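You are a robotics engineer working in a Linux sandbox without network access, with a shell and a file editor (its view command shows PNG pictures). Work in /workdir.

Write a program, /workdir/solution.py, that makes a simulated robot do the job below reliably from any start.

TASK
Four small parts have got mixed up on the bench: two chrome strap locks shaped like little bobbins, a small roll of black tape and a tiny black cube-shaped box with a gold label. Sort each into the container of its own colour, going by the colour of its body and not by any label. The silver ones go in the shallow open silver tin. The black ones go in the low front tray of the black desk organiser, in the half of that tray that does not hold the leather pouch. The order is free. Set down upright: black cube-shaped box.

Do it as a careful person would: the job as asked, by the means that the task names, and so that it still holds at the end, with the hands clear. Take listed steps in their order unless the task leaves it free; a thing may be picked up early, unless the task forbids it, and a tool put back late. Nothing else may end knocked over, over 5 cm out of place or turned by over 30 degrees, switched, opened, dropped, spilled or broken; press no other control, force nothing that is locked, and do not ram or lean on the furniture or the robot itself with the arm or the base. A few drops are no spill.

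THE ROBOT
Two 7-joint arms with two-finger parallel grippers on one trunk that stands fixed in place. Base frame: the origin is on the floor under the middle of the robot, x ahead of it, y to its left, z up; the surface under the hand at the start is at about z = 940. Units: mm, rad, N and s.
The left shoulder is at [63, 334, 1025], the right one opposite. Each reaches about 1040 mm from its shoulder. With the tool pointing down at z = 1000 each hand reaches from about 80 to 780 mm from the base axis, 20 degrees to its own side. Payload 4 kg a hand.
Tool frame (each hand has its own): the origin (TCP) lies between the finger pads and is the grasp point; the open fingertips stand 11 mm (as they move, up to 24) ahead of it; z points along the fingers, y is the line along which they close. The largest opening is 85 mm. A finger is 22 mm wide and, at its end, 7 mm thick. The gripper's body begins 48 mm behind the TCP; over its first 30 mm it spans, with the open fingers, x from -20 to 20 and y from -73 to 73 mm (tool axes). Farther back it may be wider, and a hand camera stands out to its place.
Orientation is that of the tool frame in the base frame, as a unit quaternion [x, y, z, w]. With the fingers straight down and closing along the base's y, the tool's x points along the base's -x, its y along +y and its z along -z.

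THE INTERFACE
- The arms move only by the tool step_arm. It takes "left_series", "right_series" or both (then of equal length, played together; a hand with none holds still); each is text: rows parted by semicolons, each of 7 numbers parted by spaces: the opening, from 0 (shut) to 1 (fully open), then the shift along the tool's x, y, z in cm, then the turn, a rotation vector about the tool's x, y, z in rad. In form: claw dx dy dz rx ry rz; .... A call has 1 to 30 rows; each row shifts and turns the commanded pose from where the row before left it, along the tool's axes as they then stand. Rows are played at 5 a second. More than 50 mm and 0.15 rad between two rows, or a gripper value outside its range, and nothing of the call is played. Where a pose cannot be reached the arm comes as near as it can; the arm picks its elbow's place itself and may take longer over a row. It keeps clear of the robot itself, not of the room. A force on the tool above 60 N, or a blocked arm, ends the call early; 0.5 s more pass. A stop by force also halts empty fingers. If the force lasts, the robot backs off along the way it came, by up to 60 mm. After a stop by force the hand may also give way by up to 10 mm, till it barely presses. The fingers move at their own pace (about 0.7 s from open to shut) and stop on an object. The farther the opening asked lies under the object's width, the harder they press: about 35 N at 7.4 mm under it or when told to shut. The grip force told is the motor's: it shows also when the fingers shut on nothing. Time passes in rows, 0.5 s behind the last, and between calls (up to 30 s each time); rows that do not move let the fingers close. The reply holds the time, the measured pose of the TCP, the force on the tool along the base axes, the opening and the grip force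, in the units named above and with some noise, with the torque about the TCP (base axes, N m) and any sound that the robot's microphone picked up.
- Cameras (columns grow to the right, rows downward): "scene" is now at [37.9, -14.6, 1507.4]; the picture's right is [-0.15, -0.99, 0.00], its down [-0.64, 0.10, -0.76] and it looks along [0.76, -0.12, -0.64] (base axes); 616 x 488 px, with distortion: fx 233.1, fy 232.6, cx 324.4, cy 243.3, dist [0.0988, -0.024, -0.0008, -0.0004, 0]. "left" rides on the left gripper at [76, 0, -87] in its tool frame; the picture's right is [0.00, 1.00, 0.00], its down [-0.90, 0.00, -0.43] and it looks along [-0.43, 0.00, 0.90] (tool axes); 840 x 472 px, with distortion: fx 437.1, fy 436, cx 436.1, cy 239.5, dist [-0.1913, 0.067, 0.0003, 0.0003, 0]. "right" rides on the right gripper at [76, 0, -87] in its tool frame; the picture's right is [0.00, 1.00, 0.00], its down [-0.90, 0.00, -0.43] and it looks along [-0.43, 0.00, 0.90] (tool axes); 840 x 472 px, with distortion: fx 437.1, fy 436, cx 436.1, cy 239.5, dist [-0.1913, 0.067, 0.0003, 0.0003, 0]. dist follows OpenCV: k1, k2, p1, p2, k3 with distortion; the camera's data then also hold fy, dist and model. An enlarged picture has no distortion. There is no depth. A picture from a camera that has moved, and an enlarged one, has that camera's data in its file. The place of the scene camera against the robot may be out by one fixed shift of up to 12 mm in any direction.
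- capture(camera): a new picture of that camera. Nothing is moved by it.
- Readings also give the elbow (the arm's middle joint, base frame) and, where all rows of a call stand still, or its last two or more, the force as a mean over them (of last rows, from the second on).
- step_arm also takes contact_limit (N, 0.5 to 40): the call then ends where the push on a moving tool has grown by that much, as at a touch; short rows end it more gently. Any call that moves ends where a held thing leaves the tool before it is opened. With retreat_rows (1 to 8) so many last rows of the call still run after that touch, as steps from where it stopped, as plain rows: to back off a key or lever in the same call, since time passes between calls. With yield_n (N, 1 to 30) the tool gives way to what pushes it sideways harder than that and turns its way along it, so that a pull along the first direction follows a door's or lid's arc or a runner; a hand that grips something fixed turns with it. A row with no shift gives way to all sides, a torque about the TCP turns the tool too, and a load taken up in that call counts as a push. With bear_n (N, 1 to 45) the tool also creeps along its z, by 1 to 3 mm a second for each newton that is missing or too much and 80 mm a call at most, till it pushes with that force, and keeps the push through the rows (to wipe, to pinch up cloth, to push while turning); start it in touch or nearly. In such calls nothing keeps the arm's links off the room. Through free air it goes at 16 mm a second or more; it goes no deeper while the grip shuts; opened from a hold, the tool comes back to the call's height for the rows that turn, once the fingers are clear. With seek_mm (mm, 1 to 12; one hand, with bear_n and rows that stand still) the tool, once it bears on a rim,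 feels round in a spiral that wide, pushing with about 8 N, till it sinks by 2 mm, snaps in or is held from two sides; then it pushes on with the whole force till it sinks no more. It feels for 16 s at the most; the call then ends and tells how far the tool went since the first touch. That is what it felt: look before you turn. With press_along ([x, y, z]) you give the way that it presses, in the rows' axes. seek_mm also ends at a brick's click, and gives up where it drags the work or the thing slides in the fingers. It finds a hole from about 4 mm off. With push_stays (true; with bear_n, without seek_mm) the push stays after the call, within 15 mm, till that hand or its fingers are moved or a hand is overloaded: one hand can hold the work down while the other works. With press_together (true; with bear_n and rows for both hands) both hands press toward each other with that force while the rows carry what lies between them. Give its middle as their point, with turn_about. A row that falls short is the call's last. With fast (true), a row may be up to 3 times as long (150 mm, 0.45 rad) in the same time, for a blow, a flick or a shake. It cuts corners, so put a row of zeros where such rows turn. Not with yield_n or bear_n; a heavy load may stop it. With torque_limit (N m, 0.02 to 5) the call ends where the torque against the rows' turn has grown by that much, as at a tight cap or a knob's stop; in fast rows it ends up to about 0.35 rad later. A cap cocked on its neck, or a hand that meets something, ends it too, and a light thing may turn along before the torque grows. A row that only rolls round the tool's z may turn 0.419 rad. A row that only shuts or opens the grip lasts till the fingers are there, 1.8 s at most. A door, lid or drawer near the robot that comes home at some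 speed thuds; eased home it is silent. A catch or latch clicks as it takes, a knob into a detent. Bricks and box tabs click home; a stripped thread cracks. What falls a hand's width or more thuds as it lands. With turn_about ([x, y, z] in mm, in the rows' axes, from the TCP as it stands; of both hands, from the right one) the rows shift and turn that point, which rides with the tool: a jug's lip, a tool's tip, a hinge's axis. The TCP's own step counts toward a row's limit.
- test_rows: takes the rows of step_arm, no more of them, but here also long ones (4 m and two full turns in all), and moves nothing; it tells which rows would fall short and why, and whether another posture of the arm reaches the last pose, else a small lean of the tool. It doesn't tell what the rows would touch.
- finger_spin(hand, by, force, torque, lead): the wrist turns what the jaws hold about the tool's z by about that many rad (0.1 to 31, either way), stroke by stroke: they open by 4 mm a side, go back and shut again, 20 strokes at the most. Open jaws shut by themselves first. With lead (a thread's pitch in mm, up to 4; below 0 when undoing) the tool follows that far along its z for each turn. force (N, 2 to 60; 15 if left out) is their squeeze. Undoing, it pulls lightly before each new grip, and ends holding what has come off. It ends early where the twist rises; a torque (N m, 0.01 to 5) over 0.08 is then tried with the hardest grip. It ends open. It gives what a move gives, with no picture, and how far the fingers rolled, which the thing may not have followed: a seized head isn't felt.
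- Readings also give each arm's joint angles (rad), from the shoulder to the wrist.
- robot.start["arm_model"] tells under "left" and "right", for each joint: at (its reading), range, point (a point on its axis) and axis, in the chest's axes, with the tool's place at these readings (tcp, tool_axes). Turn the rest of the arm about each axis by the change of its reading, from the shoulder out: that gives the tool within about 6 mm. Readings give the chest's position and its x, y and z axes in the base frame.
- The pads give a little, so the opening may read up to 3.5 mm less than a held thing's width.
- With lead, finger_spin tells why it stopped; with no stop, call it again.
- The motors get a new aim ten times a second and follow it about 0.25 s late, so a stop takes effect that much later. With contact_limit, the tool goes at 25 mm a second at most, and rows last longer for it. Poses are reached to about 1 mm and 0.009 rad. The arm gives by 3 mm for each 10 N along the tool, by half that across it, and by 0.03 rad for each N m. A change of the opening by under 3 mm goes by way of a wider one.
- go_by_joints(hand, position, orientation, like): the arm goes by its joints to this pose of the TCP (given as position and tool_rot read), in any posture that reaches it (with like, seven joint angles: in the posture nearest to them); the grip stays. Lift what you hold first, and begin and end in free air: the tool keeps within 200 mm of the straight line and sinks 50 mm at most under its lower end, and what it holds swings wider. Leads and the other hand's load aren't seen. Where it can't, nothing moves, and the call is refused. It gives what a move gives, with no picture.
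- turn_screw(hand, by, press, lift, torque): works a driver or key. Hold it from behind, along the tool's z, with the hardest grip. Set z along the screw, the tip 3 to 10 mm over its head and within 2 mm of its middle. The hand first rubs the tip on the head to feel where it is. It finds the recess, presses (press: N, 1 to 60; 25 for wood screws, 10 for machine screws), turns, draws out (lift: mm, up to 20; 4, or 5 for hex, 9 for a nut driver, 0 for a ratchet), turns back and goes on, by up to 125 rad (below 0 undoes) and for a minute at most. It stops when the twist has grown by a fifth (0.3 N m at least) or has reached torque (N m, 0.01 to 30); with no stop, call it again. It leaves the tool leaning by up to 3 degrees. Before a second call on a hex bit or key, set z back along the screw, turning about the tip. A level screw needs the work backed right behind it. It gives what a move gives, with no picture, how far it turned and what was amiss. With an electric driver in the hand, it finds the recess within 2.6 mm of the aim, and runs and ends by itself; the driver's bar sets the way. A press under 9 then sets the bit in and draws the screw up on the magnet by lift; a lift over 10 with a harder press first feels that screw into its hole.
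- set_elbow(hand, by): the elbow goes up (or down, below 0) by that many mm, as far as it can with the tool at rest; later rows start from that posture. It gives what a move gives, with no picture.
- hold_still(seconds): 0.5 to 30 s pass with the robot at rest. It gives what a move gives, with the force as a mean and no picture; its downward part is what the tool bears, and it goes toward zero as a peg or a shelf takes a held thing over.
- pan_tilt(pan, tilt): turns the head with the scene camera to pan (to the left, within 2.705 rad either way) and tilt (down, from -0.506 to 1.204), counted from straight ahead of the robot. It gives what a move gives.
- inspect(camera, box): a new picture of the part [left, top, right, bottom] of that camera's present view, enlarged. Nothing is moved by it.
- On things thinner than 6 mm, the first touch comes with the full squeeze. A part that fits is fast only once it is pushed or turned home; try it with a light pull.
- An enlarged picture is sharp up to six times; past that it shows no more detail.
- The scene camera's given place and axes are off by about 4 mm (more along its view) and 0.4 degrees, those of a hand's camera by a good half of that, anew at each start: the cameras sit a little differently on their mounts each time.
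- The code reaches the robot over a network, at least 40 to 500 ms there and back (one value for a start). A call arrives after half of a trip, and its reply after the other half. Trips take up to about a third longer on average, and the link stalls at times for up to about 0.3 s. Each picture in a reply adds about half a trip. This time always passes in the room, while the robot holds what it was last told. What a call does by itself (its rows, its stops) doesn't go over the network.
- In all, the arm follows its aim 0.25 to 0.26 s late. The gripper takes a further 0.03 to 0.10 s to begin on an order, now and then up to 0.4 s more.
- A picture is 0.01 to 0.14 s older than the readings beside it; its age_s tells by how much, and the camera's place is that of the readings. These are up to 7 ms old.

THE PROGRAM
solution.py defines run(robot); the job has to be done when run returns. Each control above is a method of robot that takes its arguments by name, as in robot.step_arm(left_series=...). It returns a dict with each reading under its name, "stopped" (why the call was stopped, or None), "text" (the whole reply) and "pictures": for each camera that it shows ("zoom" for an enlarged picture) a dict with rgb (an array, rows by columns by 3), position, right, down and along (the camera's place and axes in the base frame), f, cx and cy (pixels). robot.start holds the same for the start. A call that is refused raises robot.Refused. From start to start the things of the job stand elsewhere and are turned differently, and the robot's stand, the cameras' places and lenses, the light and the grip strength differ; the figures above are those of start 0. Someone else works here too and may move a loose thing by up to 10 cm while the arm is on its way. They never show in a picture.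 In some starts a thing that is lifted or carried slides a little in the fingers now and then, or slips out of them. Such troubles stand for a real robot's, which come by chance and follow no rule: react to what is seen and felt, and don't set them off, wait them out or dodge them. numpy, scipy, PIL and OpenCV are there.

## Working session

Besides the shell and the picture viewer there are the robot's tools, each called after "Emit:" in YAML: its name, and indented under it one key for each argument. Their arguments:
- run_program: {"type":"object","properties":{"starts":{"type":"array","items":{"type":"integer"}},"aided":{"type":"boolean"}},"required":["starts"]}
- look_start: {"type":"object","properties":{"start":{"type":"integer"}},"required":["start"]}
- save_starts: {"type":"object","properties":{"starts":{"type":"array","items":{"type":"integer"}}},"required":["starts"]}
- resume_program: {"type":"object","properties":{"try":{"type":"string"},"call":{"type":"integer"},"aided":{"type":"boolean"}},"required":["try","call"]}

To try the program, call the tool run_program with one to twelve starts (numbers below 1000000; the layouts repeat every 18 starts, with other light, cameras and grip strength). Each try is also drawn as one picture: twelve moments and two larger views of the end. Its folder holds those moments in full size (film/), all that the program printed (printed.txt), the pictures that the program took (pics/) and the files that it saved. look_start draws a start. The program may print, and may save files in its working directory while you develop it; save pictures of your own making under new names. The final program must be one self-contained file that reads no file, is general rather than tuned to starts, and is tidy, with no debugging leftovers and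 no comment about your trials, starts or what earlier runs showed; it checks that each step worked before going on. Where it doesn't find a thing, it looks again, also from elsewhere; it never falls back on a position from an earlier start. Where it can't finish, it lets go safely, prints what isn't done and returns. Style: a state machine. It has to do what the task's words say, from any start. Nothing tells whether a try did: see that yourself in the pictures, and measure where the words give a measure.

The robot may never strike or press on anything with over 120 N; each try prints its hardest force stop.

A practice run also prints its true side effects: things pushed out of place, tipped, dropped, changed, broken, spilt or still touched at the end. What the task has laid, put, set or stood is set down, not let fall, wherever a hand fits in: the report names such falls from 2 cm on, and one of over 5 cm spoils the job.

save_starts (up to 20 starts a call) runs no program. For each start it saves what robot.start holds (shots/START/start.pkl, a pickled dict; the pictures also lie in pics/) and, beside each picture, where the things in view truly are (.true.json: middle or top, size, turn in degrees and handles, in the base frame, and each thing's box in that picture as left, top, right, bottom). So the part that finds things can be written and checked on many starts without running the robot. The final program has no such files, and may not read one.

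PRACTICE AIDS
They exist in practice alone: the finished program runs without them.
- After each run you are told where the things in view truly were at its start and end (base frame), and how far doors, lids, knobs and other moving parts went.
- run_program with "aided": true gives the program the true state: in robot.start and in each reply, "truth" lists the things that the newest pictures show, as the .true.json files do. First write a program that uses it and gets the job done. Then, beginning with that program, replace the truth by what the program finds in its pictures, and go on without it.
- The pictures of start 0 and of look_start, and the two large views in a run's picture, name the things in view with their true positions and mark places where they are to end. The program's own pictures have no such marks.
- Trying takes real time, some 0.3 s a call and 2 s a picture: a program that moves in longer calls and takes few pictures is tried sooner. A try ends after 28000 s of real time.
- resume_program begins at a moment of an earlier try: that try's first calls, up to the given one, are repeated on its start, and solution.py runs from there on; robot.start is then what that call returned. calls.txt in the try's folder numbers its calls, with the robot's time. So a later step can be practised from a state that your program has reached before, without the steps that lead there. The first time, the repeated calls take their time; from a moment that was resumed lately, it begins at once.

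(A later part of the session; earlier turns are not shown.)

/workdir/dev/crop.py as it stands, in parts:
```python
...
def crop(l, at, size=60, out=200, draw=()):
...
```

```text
truly, parts that move: seventh string fine tuner turns from -900 (shut) to 900 (open) degrees: -0 at the start, -0 to -0 on the way, -0 at the end; sixth string fine tuner turns from -900 (shut) to 900 (open) degrees: -0 at the start, -0 to -0 on the way, -0 at the end; fifth string fine tuner turns from -900 (shut) to 900 (open) degrees: -0 at the start, -0 to -0 on the way, -0 at the end; fourth string fine tuner turns from -900 (shut) to 900 (open) degrees: -0 at the start, -0 to -0 on the way, -0 at the end; third string fine tuner turns from -900 (shut) to 900 (open) degrees: -0 at the start, -0 to -0 on the way, -0 at the end; second string fine tuner turns from -900 (shut) to 900 (open) degrees: -0 at the start, -0 to -0 on the way, -0 at the end; first string fine tuner turns from -900 (shut) to 900 (open) degrees: -0 at the start, -0 to -0 on the way, -0 at the end; floating bridge turns from 0 (shut) to 11 (open) degrees: 0 at the start, 0 to 0 on the way, 0 at the end
The strap lock is not where it was seen.
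Setback in CARRY: stopped in row 17 (right hand): the held thing left the tool; the commanded pose is now the measured one
Setback in GRASP: stopped in row 5 (right hand): the held thing left the tool; the commanded pose is now the measured one
All four parts are in their containers.

start 233: the program ran to its end; ended at 153 s after 79 calls; force stops 0; side effects: none; picture: runs/045_start233/film.png
truly, at the start (base frame, mm): chrome strap lock middle [547.0, -207.0, 952.0], turned 13.0 degrees; pick tin middle [652.0, -50.0, 950.0], turned -26.0 degrees; chrome strap lock middle [333.0, -340.0, 952.0], turned -168.0 degrees; roll of black tape middle [343.0, -202.0, 949.0], turned -48.0 degrees; organiser front tray top [766.0, 260.0, 944.0], turned 0.0 degrees; black shim box middle [470.0, -220.0, 959.0], turned 0.0 degrees; sixth string fine tuner middle [378.0, 137.0, 1010.0], turned to -0.0 degrees (shut -900.0, open 900.0); seventh string fine tuner middle [368.0, 138.0, 1011.0], turned to -0.0 degrees (shut -900.0, open 900.0); fifth string fine tuner middle [389.0, 136.0, 1010.0], turned to -0.0 degrees (shut -900.0, open 900.0); fourth string fine tuner middle [399.0, 135.0, 1010.0], turned to -0.0 degrees (shut -900.0, open 900.0); third string fine tuner middle [410.0, 134.0, 1010.0], turned to -0.0 degrees (shut -900.0, open 900.0); second string fine tuner middle [420.0, 132.0, 1010.0], turned to -0.0 degrees (shut -900.0, open 900.0); first string fine tuner middle [431.0, 131.0, 1011.0], turned to -0.0 degrees (shut -900.0, open 900.0); floating bridge middle [401.0, 157.0, 1002.0], turned to 0.0 degrees (shut 0.0, open 11.0); strap button middle [393.0, 58.0, 966.0], turned to -0.0 degrees (shut 0.0, open 360.0); tremolo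 arm middle [506.0, 172.0, 1040.0], turned to 0.1 degrees (shut 0.0, open -100.0)
truly, at the end (base frame, mm): chrome strap lock middle [635.0, -43.0, 956.0], turned 13.0 degrees; pick tin middle [652.0, -50.0, 950.0], turned -26.0 degrees; chrome strap lock middle [668.0, -57.0, 956.0], turned -168.0 degrees; roll of black tape middle [766.0, 299.0, 957.0], turned -48.0 degrees; organiser front tray top [766.0, 260.0, 944.0], turned 0.0 degrees; black shim box middle [768.0, 239.0, 967.0], turned 0.0 degrees; electric guitar middle [427.0, 546.0, 1024.0], turned -4.0 degrees; high e string middle [453.0, 491.0, 1055.0], slid to -0.0 (shut 0.0, open 3.0); high b string middle [444.0, 492.0, 1055.0], slid to -0.0 (shut 0.0, open 3.0); third string middle [436.0, 493.0, 1055.0], slid to -0.0 (shut 0.0, open 3.0); tremolo arm middle [506.0, 172.0, 1040.0], turned to 0.1 degrees (shut 0.0, open -100.0); fourth string middle [427.0, 493.0, 1055.0], slid to -0.0 (shut 0.0, open 3.0); fifth string middle [418.0, 494.0, 1055.0], slid to -0.0 (shut 0.0, open 3.0); low e string middle [410.0, 494.0, 1055.0], slid to -0.0 (shut 0.0, open 3.0); low b string middle [401.0, 495.0, 1055.0], slid to -0.0 (shut 0.0, open 3.0); guitar volume knob middle [485.0, 164.0, 1009.0], turned to 0.0 degrees (shut 0.0, open 300.0)
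truly, parts that move: sixth string fine tuner turns from -900 (shut) to 900 (open) degrees: -0 at the start, -0 to -0 on the way, -0 at the end; seventh string fine tuner turns from -900 (shut) to 900 (open) degrees: -0 at the start, -0 to -0 on the way, -0 at the end; fifth string fine tuner turns from -900 (shut) to 900 (open) degrees: -0 at the start, -0 to -0 on the way, -0 at the end; fourth string fine tuner turns from -900 (shut) to 900 (open) degrees: -0 at the start, -0 to -0 on the way, -0 at the end; third string fine tuner turns from -900 (shut) to 900 (open) degrees: -0 at the start, -0 to -0 on the way, -0 at the end; second string fine tuner turns from -900 (shut) to 900 (open) degrees: -0 at the start, -0 to -0 on the way, -0 at the end; first string fine tuner turns from -900 (shut) to 900 (open) degrees: -0 at the start, -0 to -0 on the way, -0 at the end; floating bridge turns from 0 (shut) to 11 (open) degrees: 0 at the start, 0 to 0 on the way, 0 at the end
All four parts are in their containers.

start 234: the program ran to its end; ended at 179 s after 83 calls; force stops 0; side effects: none; picture: runs/045_start234/film.png
truly, at the start (base frame, mm): chrome strap lock middle [302.0, -126.0, 952.0], turned -149.0 degrees; pick tin middle [558.0, -22.0, 950.0], turned -1.0 degrees; chrome strap lock middle [427.0, -81.0, 952.0], turned 67.0 degrees; roll of black tape middle [317.0, -263.0, 949.0], turned 43.0 degrees; organiser front tray top [766.0, 260.0, 944.0], turned 0.0 degrees; black shim box middle [470.0, -220.0, 959.0], turned 0.0 degrees; seventh string fine tuner middle [368.0, 138.0, 1011.0], turned to -0.0 degrees (shut -900.0, open 900.0); sixth string fine tuner middle [378.0, 137.0, 1010.0], turned to -0.0 degrees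 (shut -900.0, open 900.0); fifth string fine tuner middle [389.0, 136.0, 1010.0], turned to -0.0 degrees (shut -900.0, open 900.0); fourth string fine tuner middle [399.0, 135.0, 1010.0], turned to -0.0 degrees (shut -900.0, open 900.0); third string fine tuner middle [410.0, 134.0, 1010.0], turned to -0.0 degrees (shut -900.0, open 900.0); second string fine tuner middle [420.0, 132.0, 1010.0], turned to -0.0 degrees (shut -900.0, open 900.0); first string fine tuner middle [431.0, 131.0, 1011.0], turned to -0.0 degrees (shut -900.0, open 900.0); floating bridge middle [401.0, 157.0, 1002.0], turned to 0.0 degrees (shut 0.0, open 11.0); strap button middle [393.0, 58.0, 966.0], turned to -0.0 degrees (shut 0.0, open 360.0); tremolo arm middle [506.0, 172.0, 1040.0], turned to 0.1 degrees (shut 0.0, open -100.0)
truly, at the end (base frame, mm): chrome strap lock middle [575.0, -21.0, 956.0], turned -149.0 degrees; pick tin middle [558.0, -22.0, 950.0], turned -1.0 degrees; chrome strap lock middle [542.0, -23.0, 956.0], turned 67.0 degrees; roll of black tape middle [766.0, 293.0, 957.0], turned 43.0 degrees; organiser front tray top [766.0, 260.0, 944.0], turned 0.0 degrees; black shim box middle [766.0, 236.0, 967.0], turned 0.0 degrees; high e string middle [453.0, 491.0, 1055.0], slid to -0.0 (shut 0.0, open 3.0); high b string middle [444.0, 492.0, 1055.0], slid to -0.0 (shut 0.0, open 3.0); electric guitar middle [427.0, 546.0, 1024.0], turned -4.0 degrees; third string middle [436.0, 493.0, 1055.0], slid to -0.0 (shut 0.0, open 3.0); fourth string middle [427.0, 493.0, 1055.0], slid to -0.0 (shut 0.0, open 3.0); fifth string middle [418.0, 494.0, 1055.0], slid to -0.0 (shut 0.0, open 3.0); tremolo arm middle [506.0, 172.0, 1040.0], turned to 0.1 degrees (shut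 0.0, open -100.0); low e string middle [410.0, 494.0, 1055.0], slid to -0.0 (shut 0.0, open 3.0); low b string middle [401.0, 495.0, 1055.0], slid to -0.0 (shut 0.0, open 3.0); pickup switch middle [513.0, 192.0, 1014.0], turned to 30.0 degrees (shut -30.0, open 30.0)
truly, parts that move: seventh string fine tuner turns from -900 (shut) to 900 (open) degrees: -0 at the start, -0 to -0 on the way, -0 at the end; sixth string fine tuner turns from -900 (shut) to 900 (open) degrees: -0 at the start, -0 to -0 on the way, -0 at the end; fifth string fine tuner turns from -900 (shut) to 900 (open) degrees: -0 at the start, -0 to -0 on the way, -0 at the end; fourth string fine tuner turns from -900 (shut) to 900 (open) degrees: -0 at the start, -0 to -0 on the way, -0 at the end; third string fine tuner turns from -900 (shut) to 900 (open) degrees: -0 at the start, -0 to -0 on the way, -0 at the end; second string fine tuner turns from -900 (shut) to 900 (open) degrees: -0 at the start, -0 to -0 on the way, -0 at the end; first string fine tuner turns from -900 (shut) to 900 (open) degrees: -0 at the start, -0 to -0 on the way, -0 at the end; floating bridge turns from 0 (shut) to 11 (open) degrees: 0 at the start, 0 to 0 on the way, 0 at the end
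All four parts are in their containers.

start 235: the program ran to its end; ended at 217 s after 104 calls; force stops 0; side effects: none; picture: runs/045_start235/film.png
truly, at the start (base frame, mm): chrome strap lock middle [261.0, -125.0, 952.0], turned -92.0 degrees; pick tin middle [521.0, -92.0, 950.0], turned 169.0 degrees; chrome strap lock middle [190.0, -331.0, 952.0], turned 22.0 degrees; roll of black tape middle [332.0, -137.0, 949.0], turned 100.0 degrees; organiser front tray top [716.0, 210.0, 944.0], turned 0.0 degrees; black shim box middle [420.0, -270.0, 959.0], turned 0.0 degrees; tremolo arm middle [456.0, 122.0, 1040.0], turned to 0.1 degrees (shut 0.0, open -100.0); guitar tone knob middle [469.0, 68.0, 1004.0], turned to 300.0 degrees (shut 0.0, open 300.0); first string fine tuner middle [381.0, 81.0, 1011.0], turned to -0.0 degrees (shut -900.0, open 900.0); guitar volume knob middle [435.0, 114.0, 1009.0], turned to 0.0 degrees (shut 0.0, open 300.0); black shim box lid middle [420.0, -270.0, 981.0], turned 0.0 degrees; second string fine tuner middle [370.0, 82.0, 1010.0], turned to -0.0 degrees (shut -900.0, open 900.0); third string fine tuner middle [360.0, 84.0, 1010.0], turned to -0.0 degrees (shut -900.0, open 900.0); pickup switch middle [463.0, 142.0, 1014.0], turned to 30.0 degrees (shut -30.0, open 30.0); fourth string fine tuner middle [349.0, 85.0, 1010.0], turned to -0.0 degrees (shut -900.0, open 900.0); fifth string fine tuner middle [339.0, 86.0, 1010.0], turned to -0.0 degrees (shut -900.0, open 900.0)
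truly, at the end (base frame, mm): chrome strap lock middle [505.0, -88.0, 956.0], turned -91.0 degrees; pick tin middle [521.0, -92.0, 950.0], turned 169.0 degrees; chrome strap lock middle [538.0, -96.0, 956.0], turned 22.0 degrees; roll of black tape middle [717.0, 250.0, 957.0], turned 99.0 degrees; organiser front tray top [716.0, 210.0, 944.0], turned 0.0 degrees; black shim box middle [718.0, 192.0, 967.0], turned -1.0 degrees; high e string middle [403.0, 441.0, 1055.0], slid to -0.0 (shut 0.0, open 3.0); high b string middle [394.0, 442.0, 1055.0], slid to -0.0 (shut 0.0, open 3.0); third string middle [386.0, 443.0, 1055.0], slid to -0.0 (shut 0.0, open 3.0); fourth string middle [377.0, 443.0, 1055.0], slid to -0.0 (shut 0.0, open 3.0); fifth string middle [368.0, 444.0, 1055.0], slid to -0.0 (shut 0.0, open 3.0); low e string middle [360.0, 444.0, 1055.0], slid to -0.0 (shut 0.0, open 3.0); low b string middle [351.0, 445.0, 1055.0], slid to -0.0 (shut 0.0, open 3.0); electric guitar middle [377.0, 496.0, 1024.0], turned -4.0 degrees; tremolo arm middle [456.0, 122.0, 1040.0], turned to 0.1 degrees (shut 0.0, open -100.0); pickup switch middle [463.0, 142.0, 1014.0], turned to 30.0 degrees (shut -30.0, open 30.0)
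truly, parts that move: tremolo arm turns from 0 (shut) to -100 (open) degrees: 0.1 at the start, 0.1 to 0.1 on the way, 0.1 at the end; guitar tone knob turns from 0 (shut) to 300 (open) degrees: 300 at the start, 300 to 300 on the way, 300 at the end; first string fine tuner turns from -900 (shut) to 900 (open) degrees: -0 at the start, -0 to -0 on the way, -0 at the end; guitar volume knob turns from 0 (shut) to 300 (open) degrees: 0 at the start, 0 to 0 on the way, 0 at the end; second string fine tuner turns from -900 (shut) to 900 (open) degrees: -0 at the start, -0 to -0 on the way, -0 at the end; third string fine tuner turns from -900 (shut) to 900 (open) degrees: -0 at the start, -0 to -0 on the way, -0 at the end; pickup switch turns from -30 (shut) to 30 (open) degrees: 30 at the start, 30 to 30 on the way, 30 at the end; fourth string fine tuner turns from -900 (shut) to 900 (open) degrees: -0 at the start, -0 to -0 on the way, -0 at the end
Setback in CARRY: stopped in row 13 (right hand): the held thing left the tool; the commanded pose is now the measured one
All four parts are in their containers.

start 236: the program ran to its end; ended at 222 s after 114 calls; force stops 0; side effects: none; picture: runs/045_start236/film.png
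truly, at the start (base frame, mm): chrome strap lock middle [344.0, -217.0, 952.0], turned 41.0 degrees; pick tin middle [711.0, -129.0, 950.0], turned -175.0 degrees; chrome strap lock middle [336.0, -294.0, 952.0], turned -134.0 degrees; roll of black tape middle [274.0, -268.0, 949.0], turned 111.0 degrees; organiser front tray top [766.0, 210.0, 944.0], turned 0.0 degrees; black shim box middle [470.0, -270.0, 959.0], turned 0.0 degrees; tremolo arm middle [506.0, 122.0, 1040.0], turned to 0.1 degrees (shut 0.0, open -100.0); first string fine tuner middle [431.0, 81.0, 1011.0], turned to -0.0 degrees (shut -900.0, open 900.0); second string fine tuner middle [420.0, 82.0, 1010.0], turned to -0.0 degrees (shut -900.0, open 900.0); third string fine tuner middle [410.0, 84.0, 1010.0], turned to -0.0 degrees (shut -900.0, open 900.0); fourth string fine tuner middle [399.0, 85.0, 1010.0], turned to -0.0 degrees (shut -900.0, open 900.0); guitar volume knob middle [485.0, 114.0, 1009.0], turned to 0.0 degrees (shut 0.0, open 300.0); guitar tone knob middle [519.0, 68.0, 1004.0], turned to 300.0 degrees (shut 0.0, open 300.0); fifth string fine tuner middle [389.0, 86.0, 1010.0], turned to -0.0 degrees (shut -900.0, open 900.0); sixth string fine tuner middle [378.0, 87.0, 1010.0], turned to -0.0 degrees (shut -900.0, open 900.0); floating bridge middle [401.0, 107.0, 1002.0], turned to 0.0 degrees (shut 0.0, open 11.0)
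truly, at the end (base frame, mm): chrome strap lock middle [696.0, -130.0, 956.0], turned 41.0 degrees; pick tin middle [711.0, -129.0, 950.0], turned -175.0 degrees; chrome strap lock middle [726.0, -128.0, 956.0], turned -114.0 degrees; roll of black tape middle [765.0, 245.0, 957.0], turned 110.0 degrees; organiser front tray top [766.0, 210.0, 944.0], turned 0.0 degrees; black shim box middle [765.0, 188.0, 967.0], turned 0.0 degrees; high e string middle [453.0, 441.0, 1055.0], slid to -0.0 (shut 0.0, open 3.0); high b string middle [444.0, 442.0, 1055.0], slid to -0.0 (shut 0.0, open 3.0); third string middle [436.0, 443.0, 1055.0], slid to -0.0 (shut 0.0, open 3.0); fourth string middle [427.0, 443.0, 1055.0], slid to -0.0 (shut 0.0, open 3.0); fifth string middle [418.0, 444.0, 1055.0], slid to -0.0 (shut 0.0, open 3.0); low e string middle [410.0, 444.0, 1055.0], slid to -0.0 (shut 0.0, open 3.0); low b string middle [401.0, 445.0, 1055.0], slid to -0.0 (shut 0.0, open 3.0); electric guitar middle [427.0, 496.0, 1024.0], turned -4.0 degrees; tremolo arm middle [506.0, 122.0, 1040.0], turned to 0.1 degrees (shut 0.0, open -100.0); rubber work mat middle [444.0, 341.0, 941.0], turned 0.0 degrees
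truly, parts that move: tremolo arm turns from 0 (shut) to -100 (open) degrees: 0.1 at the start, 0.1 to 0.1 on the way, 0.1 at the end; first string fine tuner turns from -900 (shut) to 900 (open) degrees: -0 at the start, -0 to -0 on the way, -0 at the end; second string fine tuner turns from -900 (shut) to 900 (open) degrees: -0 at the start, -0 to -0 on the way, -0 at the end; third string fine tuner turns from -900 (shut) to 900 (open) degrees: -0 at the start, -0 to -0 on the way, -0 at the end; fourth string fine tuner turns from -900 (shut) to 900 (open) degrees: -0 at the start, -0 to -0 on the way, -0 at the end; guitar volume knob turns from 0 (shut) to 300 (open) degrees: 0 at the start, 0 to 0 on the way, 0 at the end; guitar tone knob turns from 0 (shut) to 300 (open) degrees: 300 at the start, 300 to 300 on the way, 300 at the end; fifth string fine tuner turns from -900 (shut) to 900 (open) degrees: -0 at the start, -0 to -0 on the way, -0 at the end
Setback in CARRY: stopped in row 8 (right hand): the held thing left the tool; the commanded pose is now the measured one
The strap lock is not where it was seen.
All four parts are in their containers.

start 237: the program ran to its end; ended at 187 s after 78 calls; force stops 0; side effects: none; picture: runs/045_start237/film.png
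truly, at the start (base frame, mm): chrome strap lock middle [540.0, -88.0, 952.0], turned 22.0 degrees; pick tin middle [643.0, -93.0, 950.0], turned -10.0 degrees; chrome strap lock middle [299.0, -390.0, 952.0], turned 159.0 degrees; roll of black tape middle [377.0, -339.0, 949.0], turned -17.0 degrees; organiser front tray top [766.0, 210.0, 944.0], turned 0.0 degrees; black shim box middle [470.0, -270.0, 959.0], turned 0.0 degrees; tremolo arm middle [506.0, 122.0, 1040.0], turned to 0.1 degrees (shut 0.0, open -100.0); first string fine tuner middle [431.0, 81.0, 1011.0], turned to -0.0 degrees (shut -900.0, open 900.0); second string fine tuner middle [420.0, 82.0, 1010.0], turned to -0.0 degrees (shut -900.0, open 900.0); third string fine tuner middle [410.0, 84.0, 1010.0], turned to -0.0 degrees (shut -900.0, open 900.0); fourth string fine tuner middle [399.0, 85.0, 1010.0], turned to -0.0 degrees (shut -900.0, open 900.0); guitar volume knob middle [485.0, 114.0, 1009.0], turned to 0.0 degrees (shut 0.0, open 300.0); fifth string fine tuner middle [389.0, 86.0, 1010.0], turned to -0.0 degrees (shut -900.0, open 900.0); guitar tone knob middle [519.0, 68.0, 1004.0], turned to 300.0 degrees (shut 0.0, open 300.0); sixth string fine tuner middle [378.0, 87.0, 1010.0], turned to -0.0 degrees (shut -900.0, open 900.0); floating bridge middle [401.0, 107.0, 1002.0], turned to 0.0 degrees (shut 0.0, open 11.0)
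truly, at the end (base frame, mm): chrome strap lock middle [659.0, -94.0, 956.0], turned 53.0 degrees; pick tin middle [643.0, -93.0, 950.0], turned -10.0 degrees; chrome strap lock middle [625.0, -90.0, 956.0], turned 175.0 degrees; roll of black tape middle [766.0, 247.0, 957.0], turned 27.0 degrees; organiser front tray top [766.0, 210.0, 944.0], turned 0.0 degrees; black shim box middle [764.0, 189.0, 967.0], turned 0.0 degrees; high e string middle [453.0, 441.0, 1055.0], slid to -0.0 (shut 0.0, open 3.0); high b string middle [444.0, 442.0, 1055.0], slid to -0.0 (shut 0.0, open 3.0); third string middle [436.0, 443.0, 1055.0], slid to -0.0 (shut 0.0, open 3.0); fourth string middle [427.0, 443.0, 1055.0], slid to -0.0 (shut 0.0, open 3.0); fifth string middle [418.0, 444.0, 1055.0], slid to -0.0 (shut 0.0, open 3.0); low e string middle [410.0, 444.0, 1055.0], slid to -0.0 (shut 0.0, open 3.0); low b string middle [401.0, 445.0, 1055.0], slid to -0.0 (shut 0.0, open 3.0); electric guitar middle [427.0, 496.0, 1024.0], turned -4.0 degrees; tremolo arm middle [506.0, 122.0, 1040.0], turned to 0.1 degrees (shut 0.0, open -100.0); rubber work mat middle [444.0, 341.0, 941.0], turned 0.0 degrees
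truly, parts that move: tremolo arm turns from 0 (shut) to -100 (open) degrees: 0.1 at the start, 0.1 to 0.1 on the way, 0.1 at the end; first string fine tuner turns from -900 (shut) to 900 (open) degrees: -0 at the start, -0 to -0 on the way, -0 at the end; second string fine tuner turns from -900 (shut) to 900 (open) degrees: -0 at the start, -0 to -0 on the way, -0 at the end; third string fine tuner turns from -900 (shut) to 900 (open) degrees: -0 at the start, -0 to -0 on the way, -0 at the end; fourth string fine tuner turns from -900 (shut) to 900 (open) degrees: -0 at the start, -0 to -0 on the way, -0 at the end; guitar volume knob turns from 0 (shut) to 300 (open) degrees: 0 at the start, 0 to 0 on the way, 0 at the end; fifth string fine tuner turns from -900 (shut) to 900 (open) degrees: -0 at the start, -0 to -0 on the way, -0 at the end; guitar tone knob turns from 0 (shut) to 300 (open) degrees: 300 at the start, 300 to 300 on the way, 300 at the end
All four parts are in their containers.

start 238: the program ran to its end; ended at 157 s after 81 calls; force stops 0; side effects: none; picture: runs/045_start238/film.png
truly, at the start (base frame, mm): chrome strap lock middle [327.0, -174.0, 952.0], turned -146.0 degrees; pick tin middle [644.0, -96.0, 950.0], turned -28.0 degrees; chrome strap lock middle [353.0, -263.0, 952.0], turned -78.0 degrees; roll of black tape middle [255.0, -118.0, 949.0], turned 37.0 degrees; organiser front tray top [716.0, 210.0, 944.0], turned 0.0 degrees; black shim box middle [420.0, -270.0, 959.0], turned 0.0 degrees; black shim box lid middle [420.0, -270.0, 981.0], turned 0.0 degrees; tremolo arm middle [456.0, 122.0, 1040.0], turned to 0.1 degrees (shut 0.0, open -100.0); first string fine tuner middle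 [381.0, 81.0, 1011.0], turned to -0.0 degrees (shut -900.0, open 900.0); second string fine tuner middle [370.0, 82.0, 1010.0], turned to -0.0 degrees (shut -900.0, open 900.0); third string fine tuner middle [360.0, 84.0, 1010.0], turned to -0.0 degrees (shut -900.0, open 900.0); fourth string fine tuner middle [349.0, 85.0, 1010.0], turned to -0.0 degrees (shut -900.0, open 900.0); fifth string fine tuner middle [339.0, 86.0, 1010.0], turned to -0.0 degrees (shut -900.0, open 900.0); sixth string fine tuner middle [328.0, 87.0, 1010.0], turned to -0.0 degrees (shut -900.0, open 900.0); seventh string fine tuner middle [318.0, 88.0, 1011.0], turned to -0.0 degrees (shut -900.0, open 900.0); floating bridge middle [351.0, 107.0, 1002.0], turned to 0.0 degrees (shut 0.0, open 11.0)
truly, at the end (base frame, mm): chrome strap lock middle [626.0, -88.0, 956.0], turned -147.0 degrees; pick tin middle [644.0, -96.0, 950.0], turned -28.0 degrees; chrome strap lock middle [657.0, -103.0, 956.0], turned -76.0 degrees; roll of black tape middle [715.0, 245.0, 957.0], turned 41.0 degrees; organiser front tray top [716.0, 210.0, 944.0], turned 0.0 degrees; black shim box middle [718.0, 187.0, 967.0], turned 0.0 degrees; high e string middle [403.0, 441.0, 1055.0], slid to -0.0 (shut 0.0, open 3.0); high b string middle [394.0, 442.0, 1055.0], slid to -0.0 (shut 0.0, open 3.0); third string middle [386.0, 443.0, 1055.0], slid to -0.0 (shut 0.0, open 3.0); fourth string middle [377.0, 443.0, 1055.0], slid to -0.0 (shut 0.0, open 3.0); fifth string middle [368.0, 444.0, 1055.0], slid to -0.0 (shut 0.0, open 3.0); low e string middle [360.0, 444.0, 1055.0], slid to -0.0 (shut 0.0, open 3.0); low b string middle [351.0, 445.0, 1055.0], slid to -0.0 (shut 0.0, open 3.0); electric guitar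 middle [377.0, 496.0, 1024.0], turned -4.0 degrees; tremolo arm middle [456.0, 122.0, 1040.0], turned to 0.1 degrees (shut 0.0, open -100.0); pickup switch middle [463.0, 142.0, 1014.0], turned to 30.0 degrees (shut -30.0, open 30.0)
truly, parts that move: tremolo arm turns from 0 (shut) to -100 (open) degrees: 0.1 at the start, 0.1 to 0.1 on the way, 0.1 at the end; first string fine tuner turns from -900 (shut) to 900 (open) degrees: -0 at the start, -0 to -0 on the way, -0 at the end; second string fine tuner turns from -900 (shut) to 900 (open) degrees: -0 at the start, -0 to -0 on the way, -0 at the end; third string fine tuner turns from -900 (shut) to 900 (open) degrees: -0 at the start, -0 to -0 on the way, -0 at the end; fourth string fine tuner turns from -900 (shut) to 900 (open) degrees: -0 at the start, -0 to -0 on the way, -0 at the end; fifth string fine tuner turns from -900 (shut) to 900 (open) degrees: -0 at the start, -0 to -0 on the way, -0 at the end; sixth string fine tuner turns from -900 (shut) to 900 (open) degrees: -0 at the start, -0 to -0 on the way, -0 at the end; seventh string fine tuner turns from -900 (shut) to 900 (open) degrees: -0 at the start, -0 to -0 on the way, -0 at the end
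All four parts are in their containers.
```

```bash
cd /workdir; python3 - <<'E'
import glob
from PIL import Image, ImageDraw
starts=range(227,239)
W,H=320,180
im=Image.new('RGB',(W*4,H*6))
for i,s in enumerate(starts):
    for j,side in enumerate(('right','left')):
        f=sorted(glob.glob(f'runs/045_start{s}/pics/*_{side}.png'))[-1]
        p=Image.open(f).convert('RGB').crop((170,70,690,362)).resize((W,H))
        ImageDraw.Draw(p).text((4,4),str(s),fill=(255,255,0))
        im.paste(p,((i%2*2+j)*W,i//2*H))
im.save('/tmp/ends.png')
E
md5sum solution.py dev/final_043.py; awk 'length>120' solution.py | wc -l; grep -nE "open\(|truth|pickle|start [0-9]|debug|TODO" solution.py; grep -n "#" solution.py
```

```text
265f1e7a2b2257af9086191f4a5ea435  solution.py
265f1e7a2b2257af9086191f4a5ea435  dev/final_043.py
0
21:# ---------------------------------------------------------------- geometry
123:# ---------------------------------------------------------------- seeing
223:# A score tells, from 0 to 1, how well a model fits a view. It takes the model's pieces in the
224:# base frame, and tries them at many shifts (in pixels) at once. `px` is the size of a
225:# millimetre in pixels; `slack` is how many millimetres an edge may be off.
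374:# A lying lock's origin is near its flange, where the fingers touch it.
541:# ---------------------------------------------------------------- moving
713:# ---------------------------------------------------------------- planning
715:HOVER, NEAR = 75, 30                        # the hand looks at a part from so far back
716:CARRY_HEIGHT = 58                           # of a part's foot above the bench
717:FLOOR = {TIN: 4, TRAY: 8, None: 0}          # of a goal above the bench; None is the bench itself
718:GATE = {TIN: 25, TRAY: 60, None: 20}        # the last stretch, which goes straight down
720:TRAY_SPOTS = {TAPE: (35, 47), BOX: (36.5, 103)}   # behind the tray's front, and from its middle
721:TRAY_LANE = (-26, -183)                     # where the bare strip along the tray's front begins
722:LANE_LEAN = rad(20)                         # at most, so that the hand's camera passes high over the guitar
1003:# ---------------------------------------------------------------- the job
1058:    # States
1117:                find = part.find    # a search from several sides has just found it here again
1230:    # Steps that the states share
```

View /tmp/ends.png

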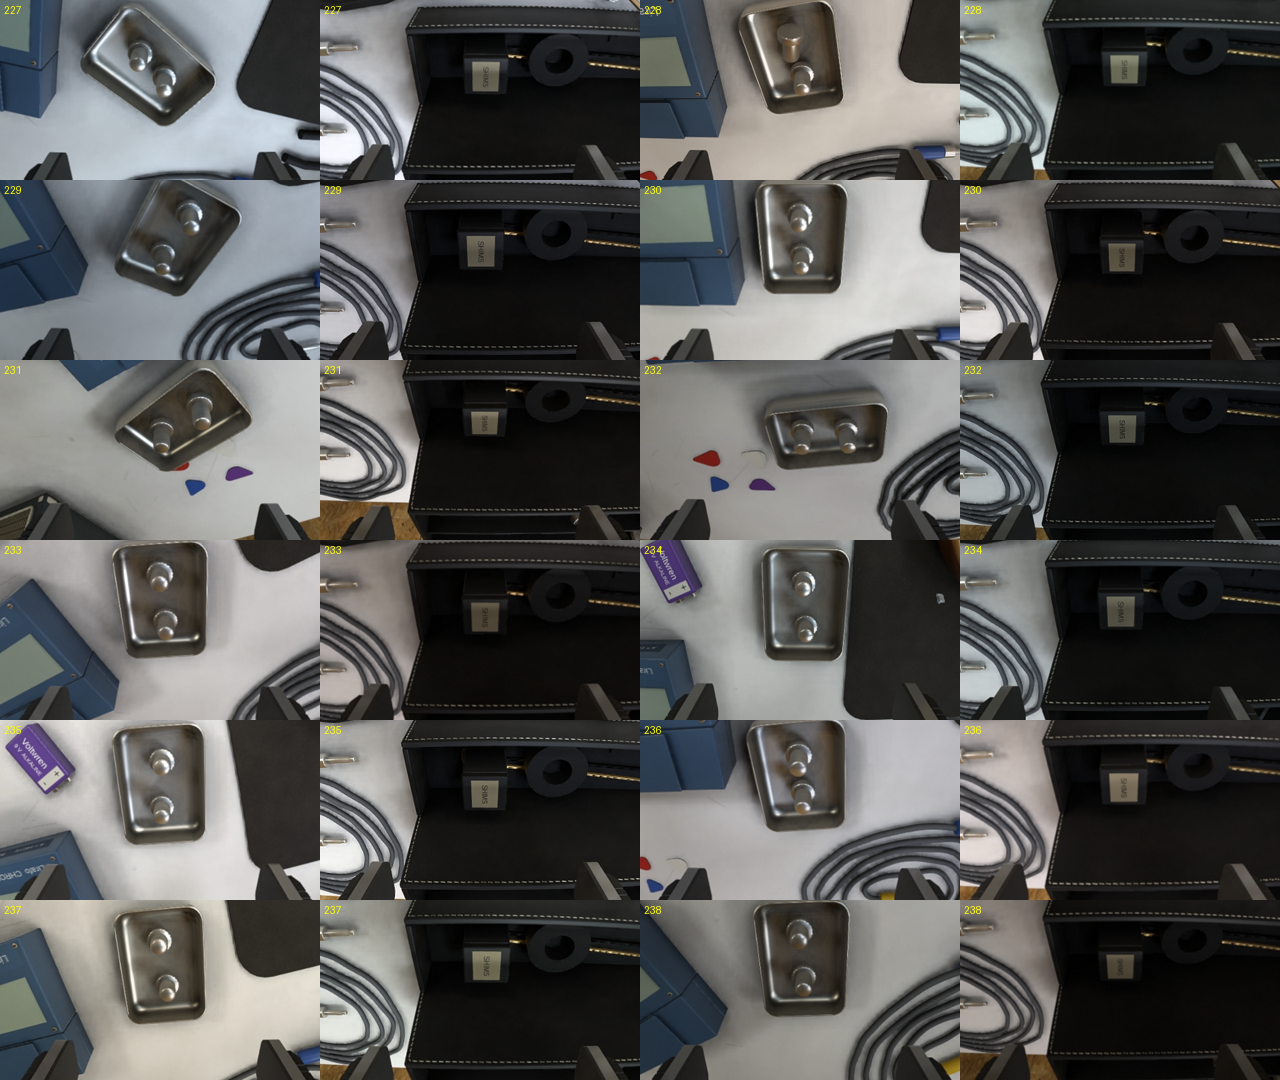

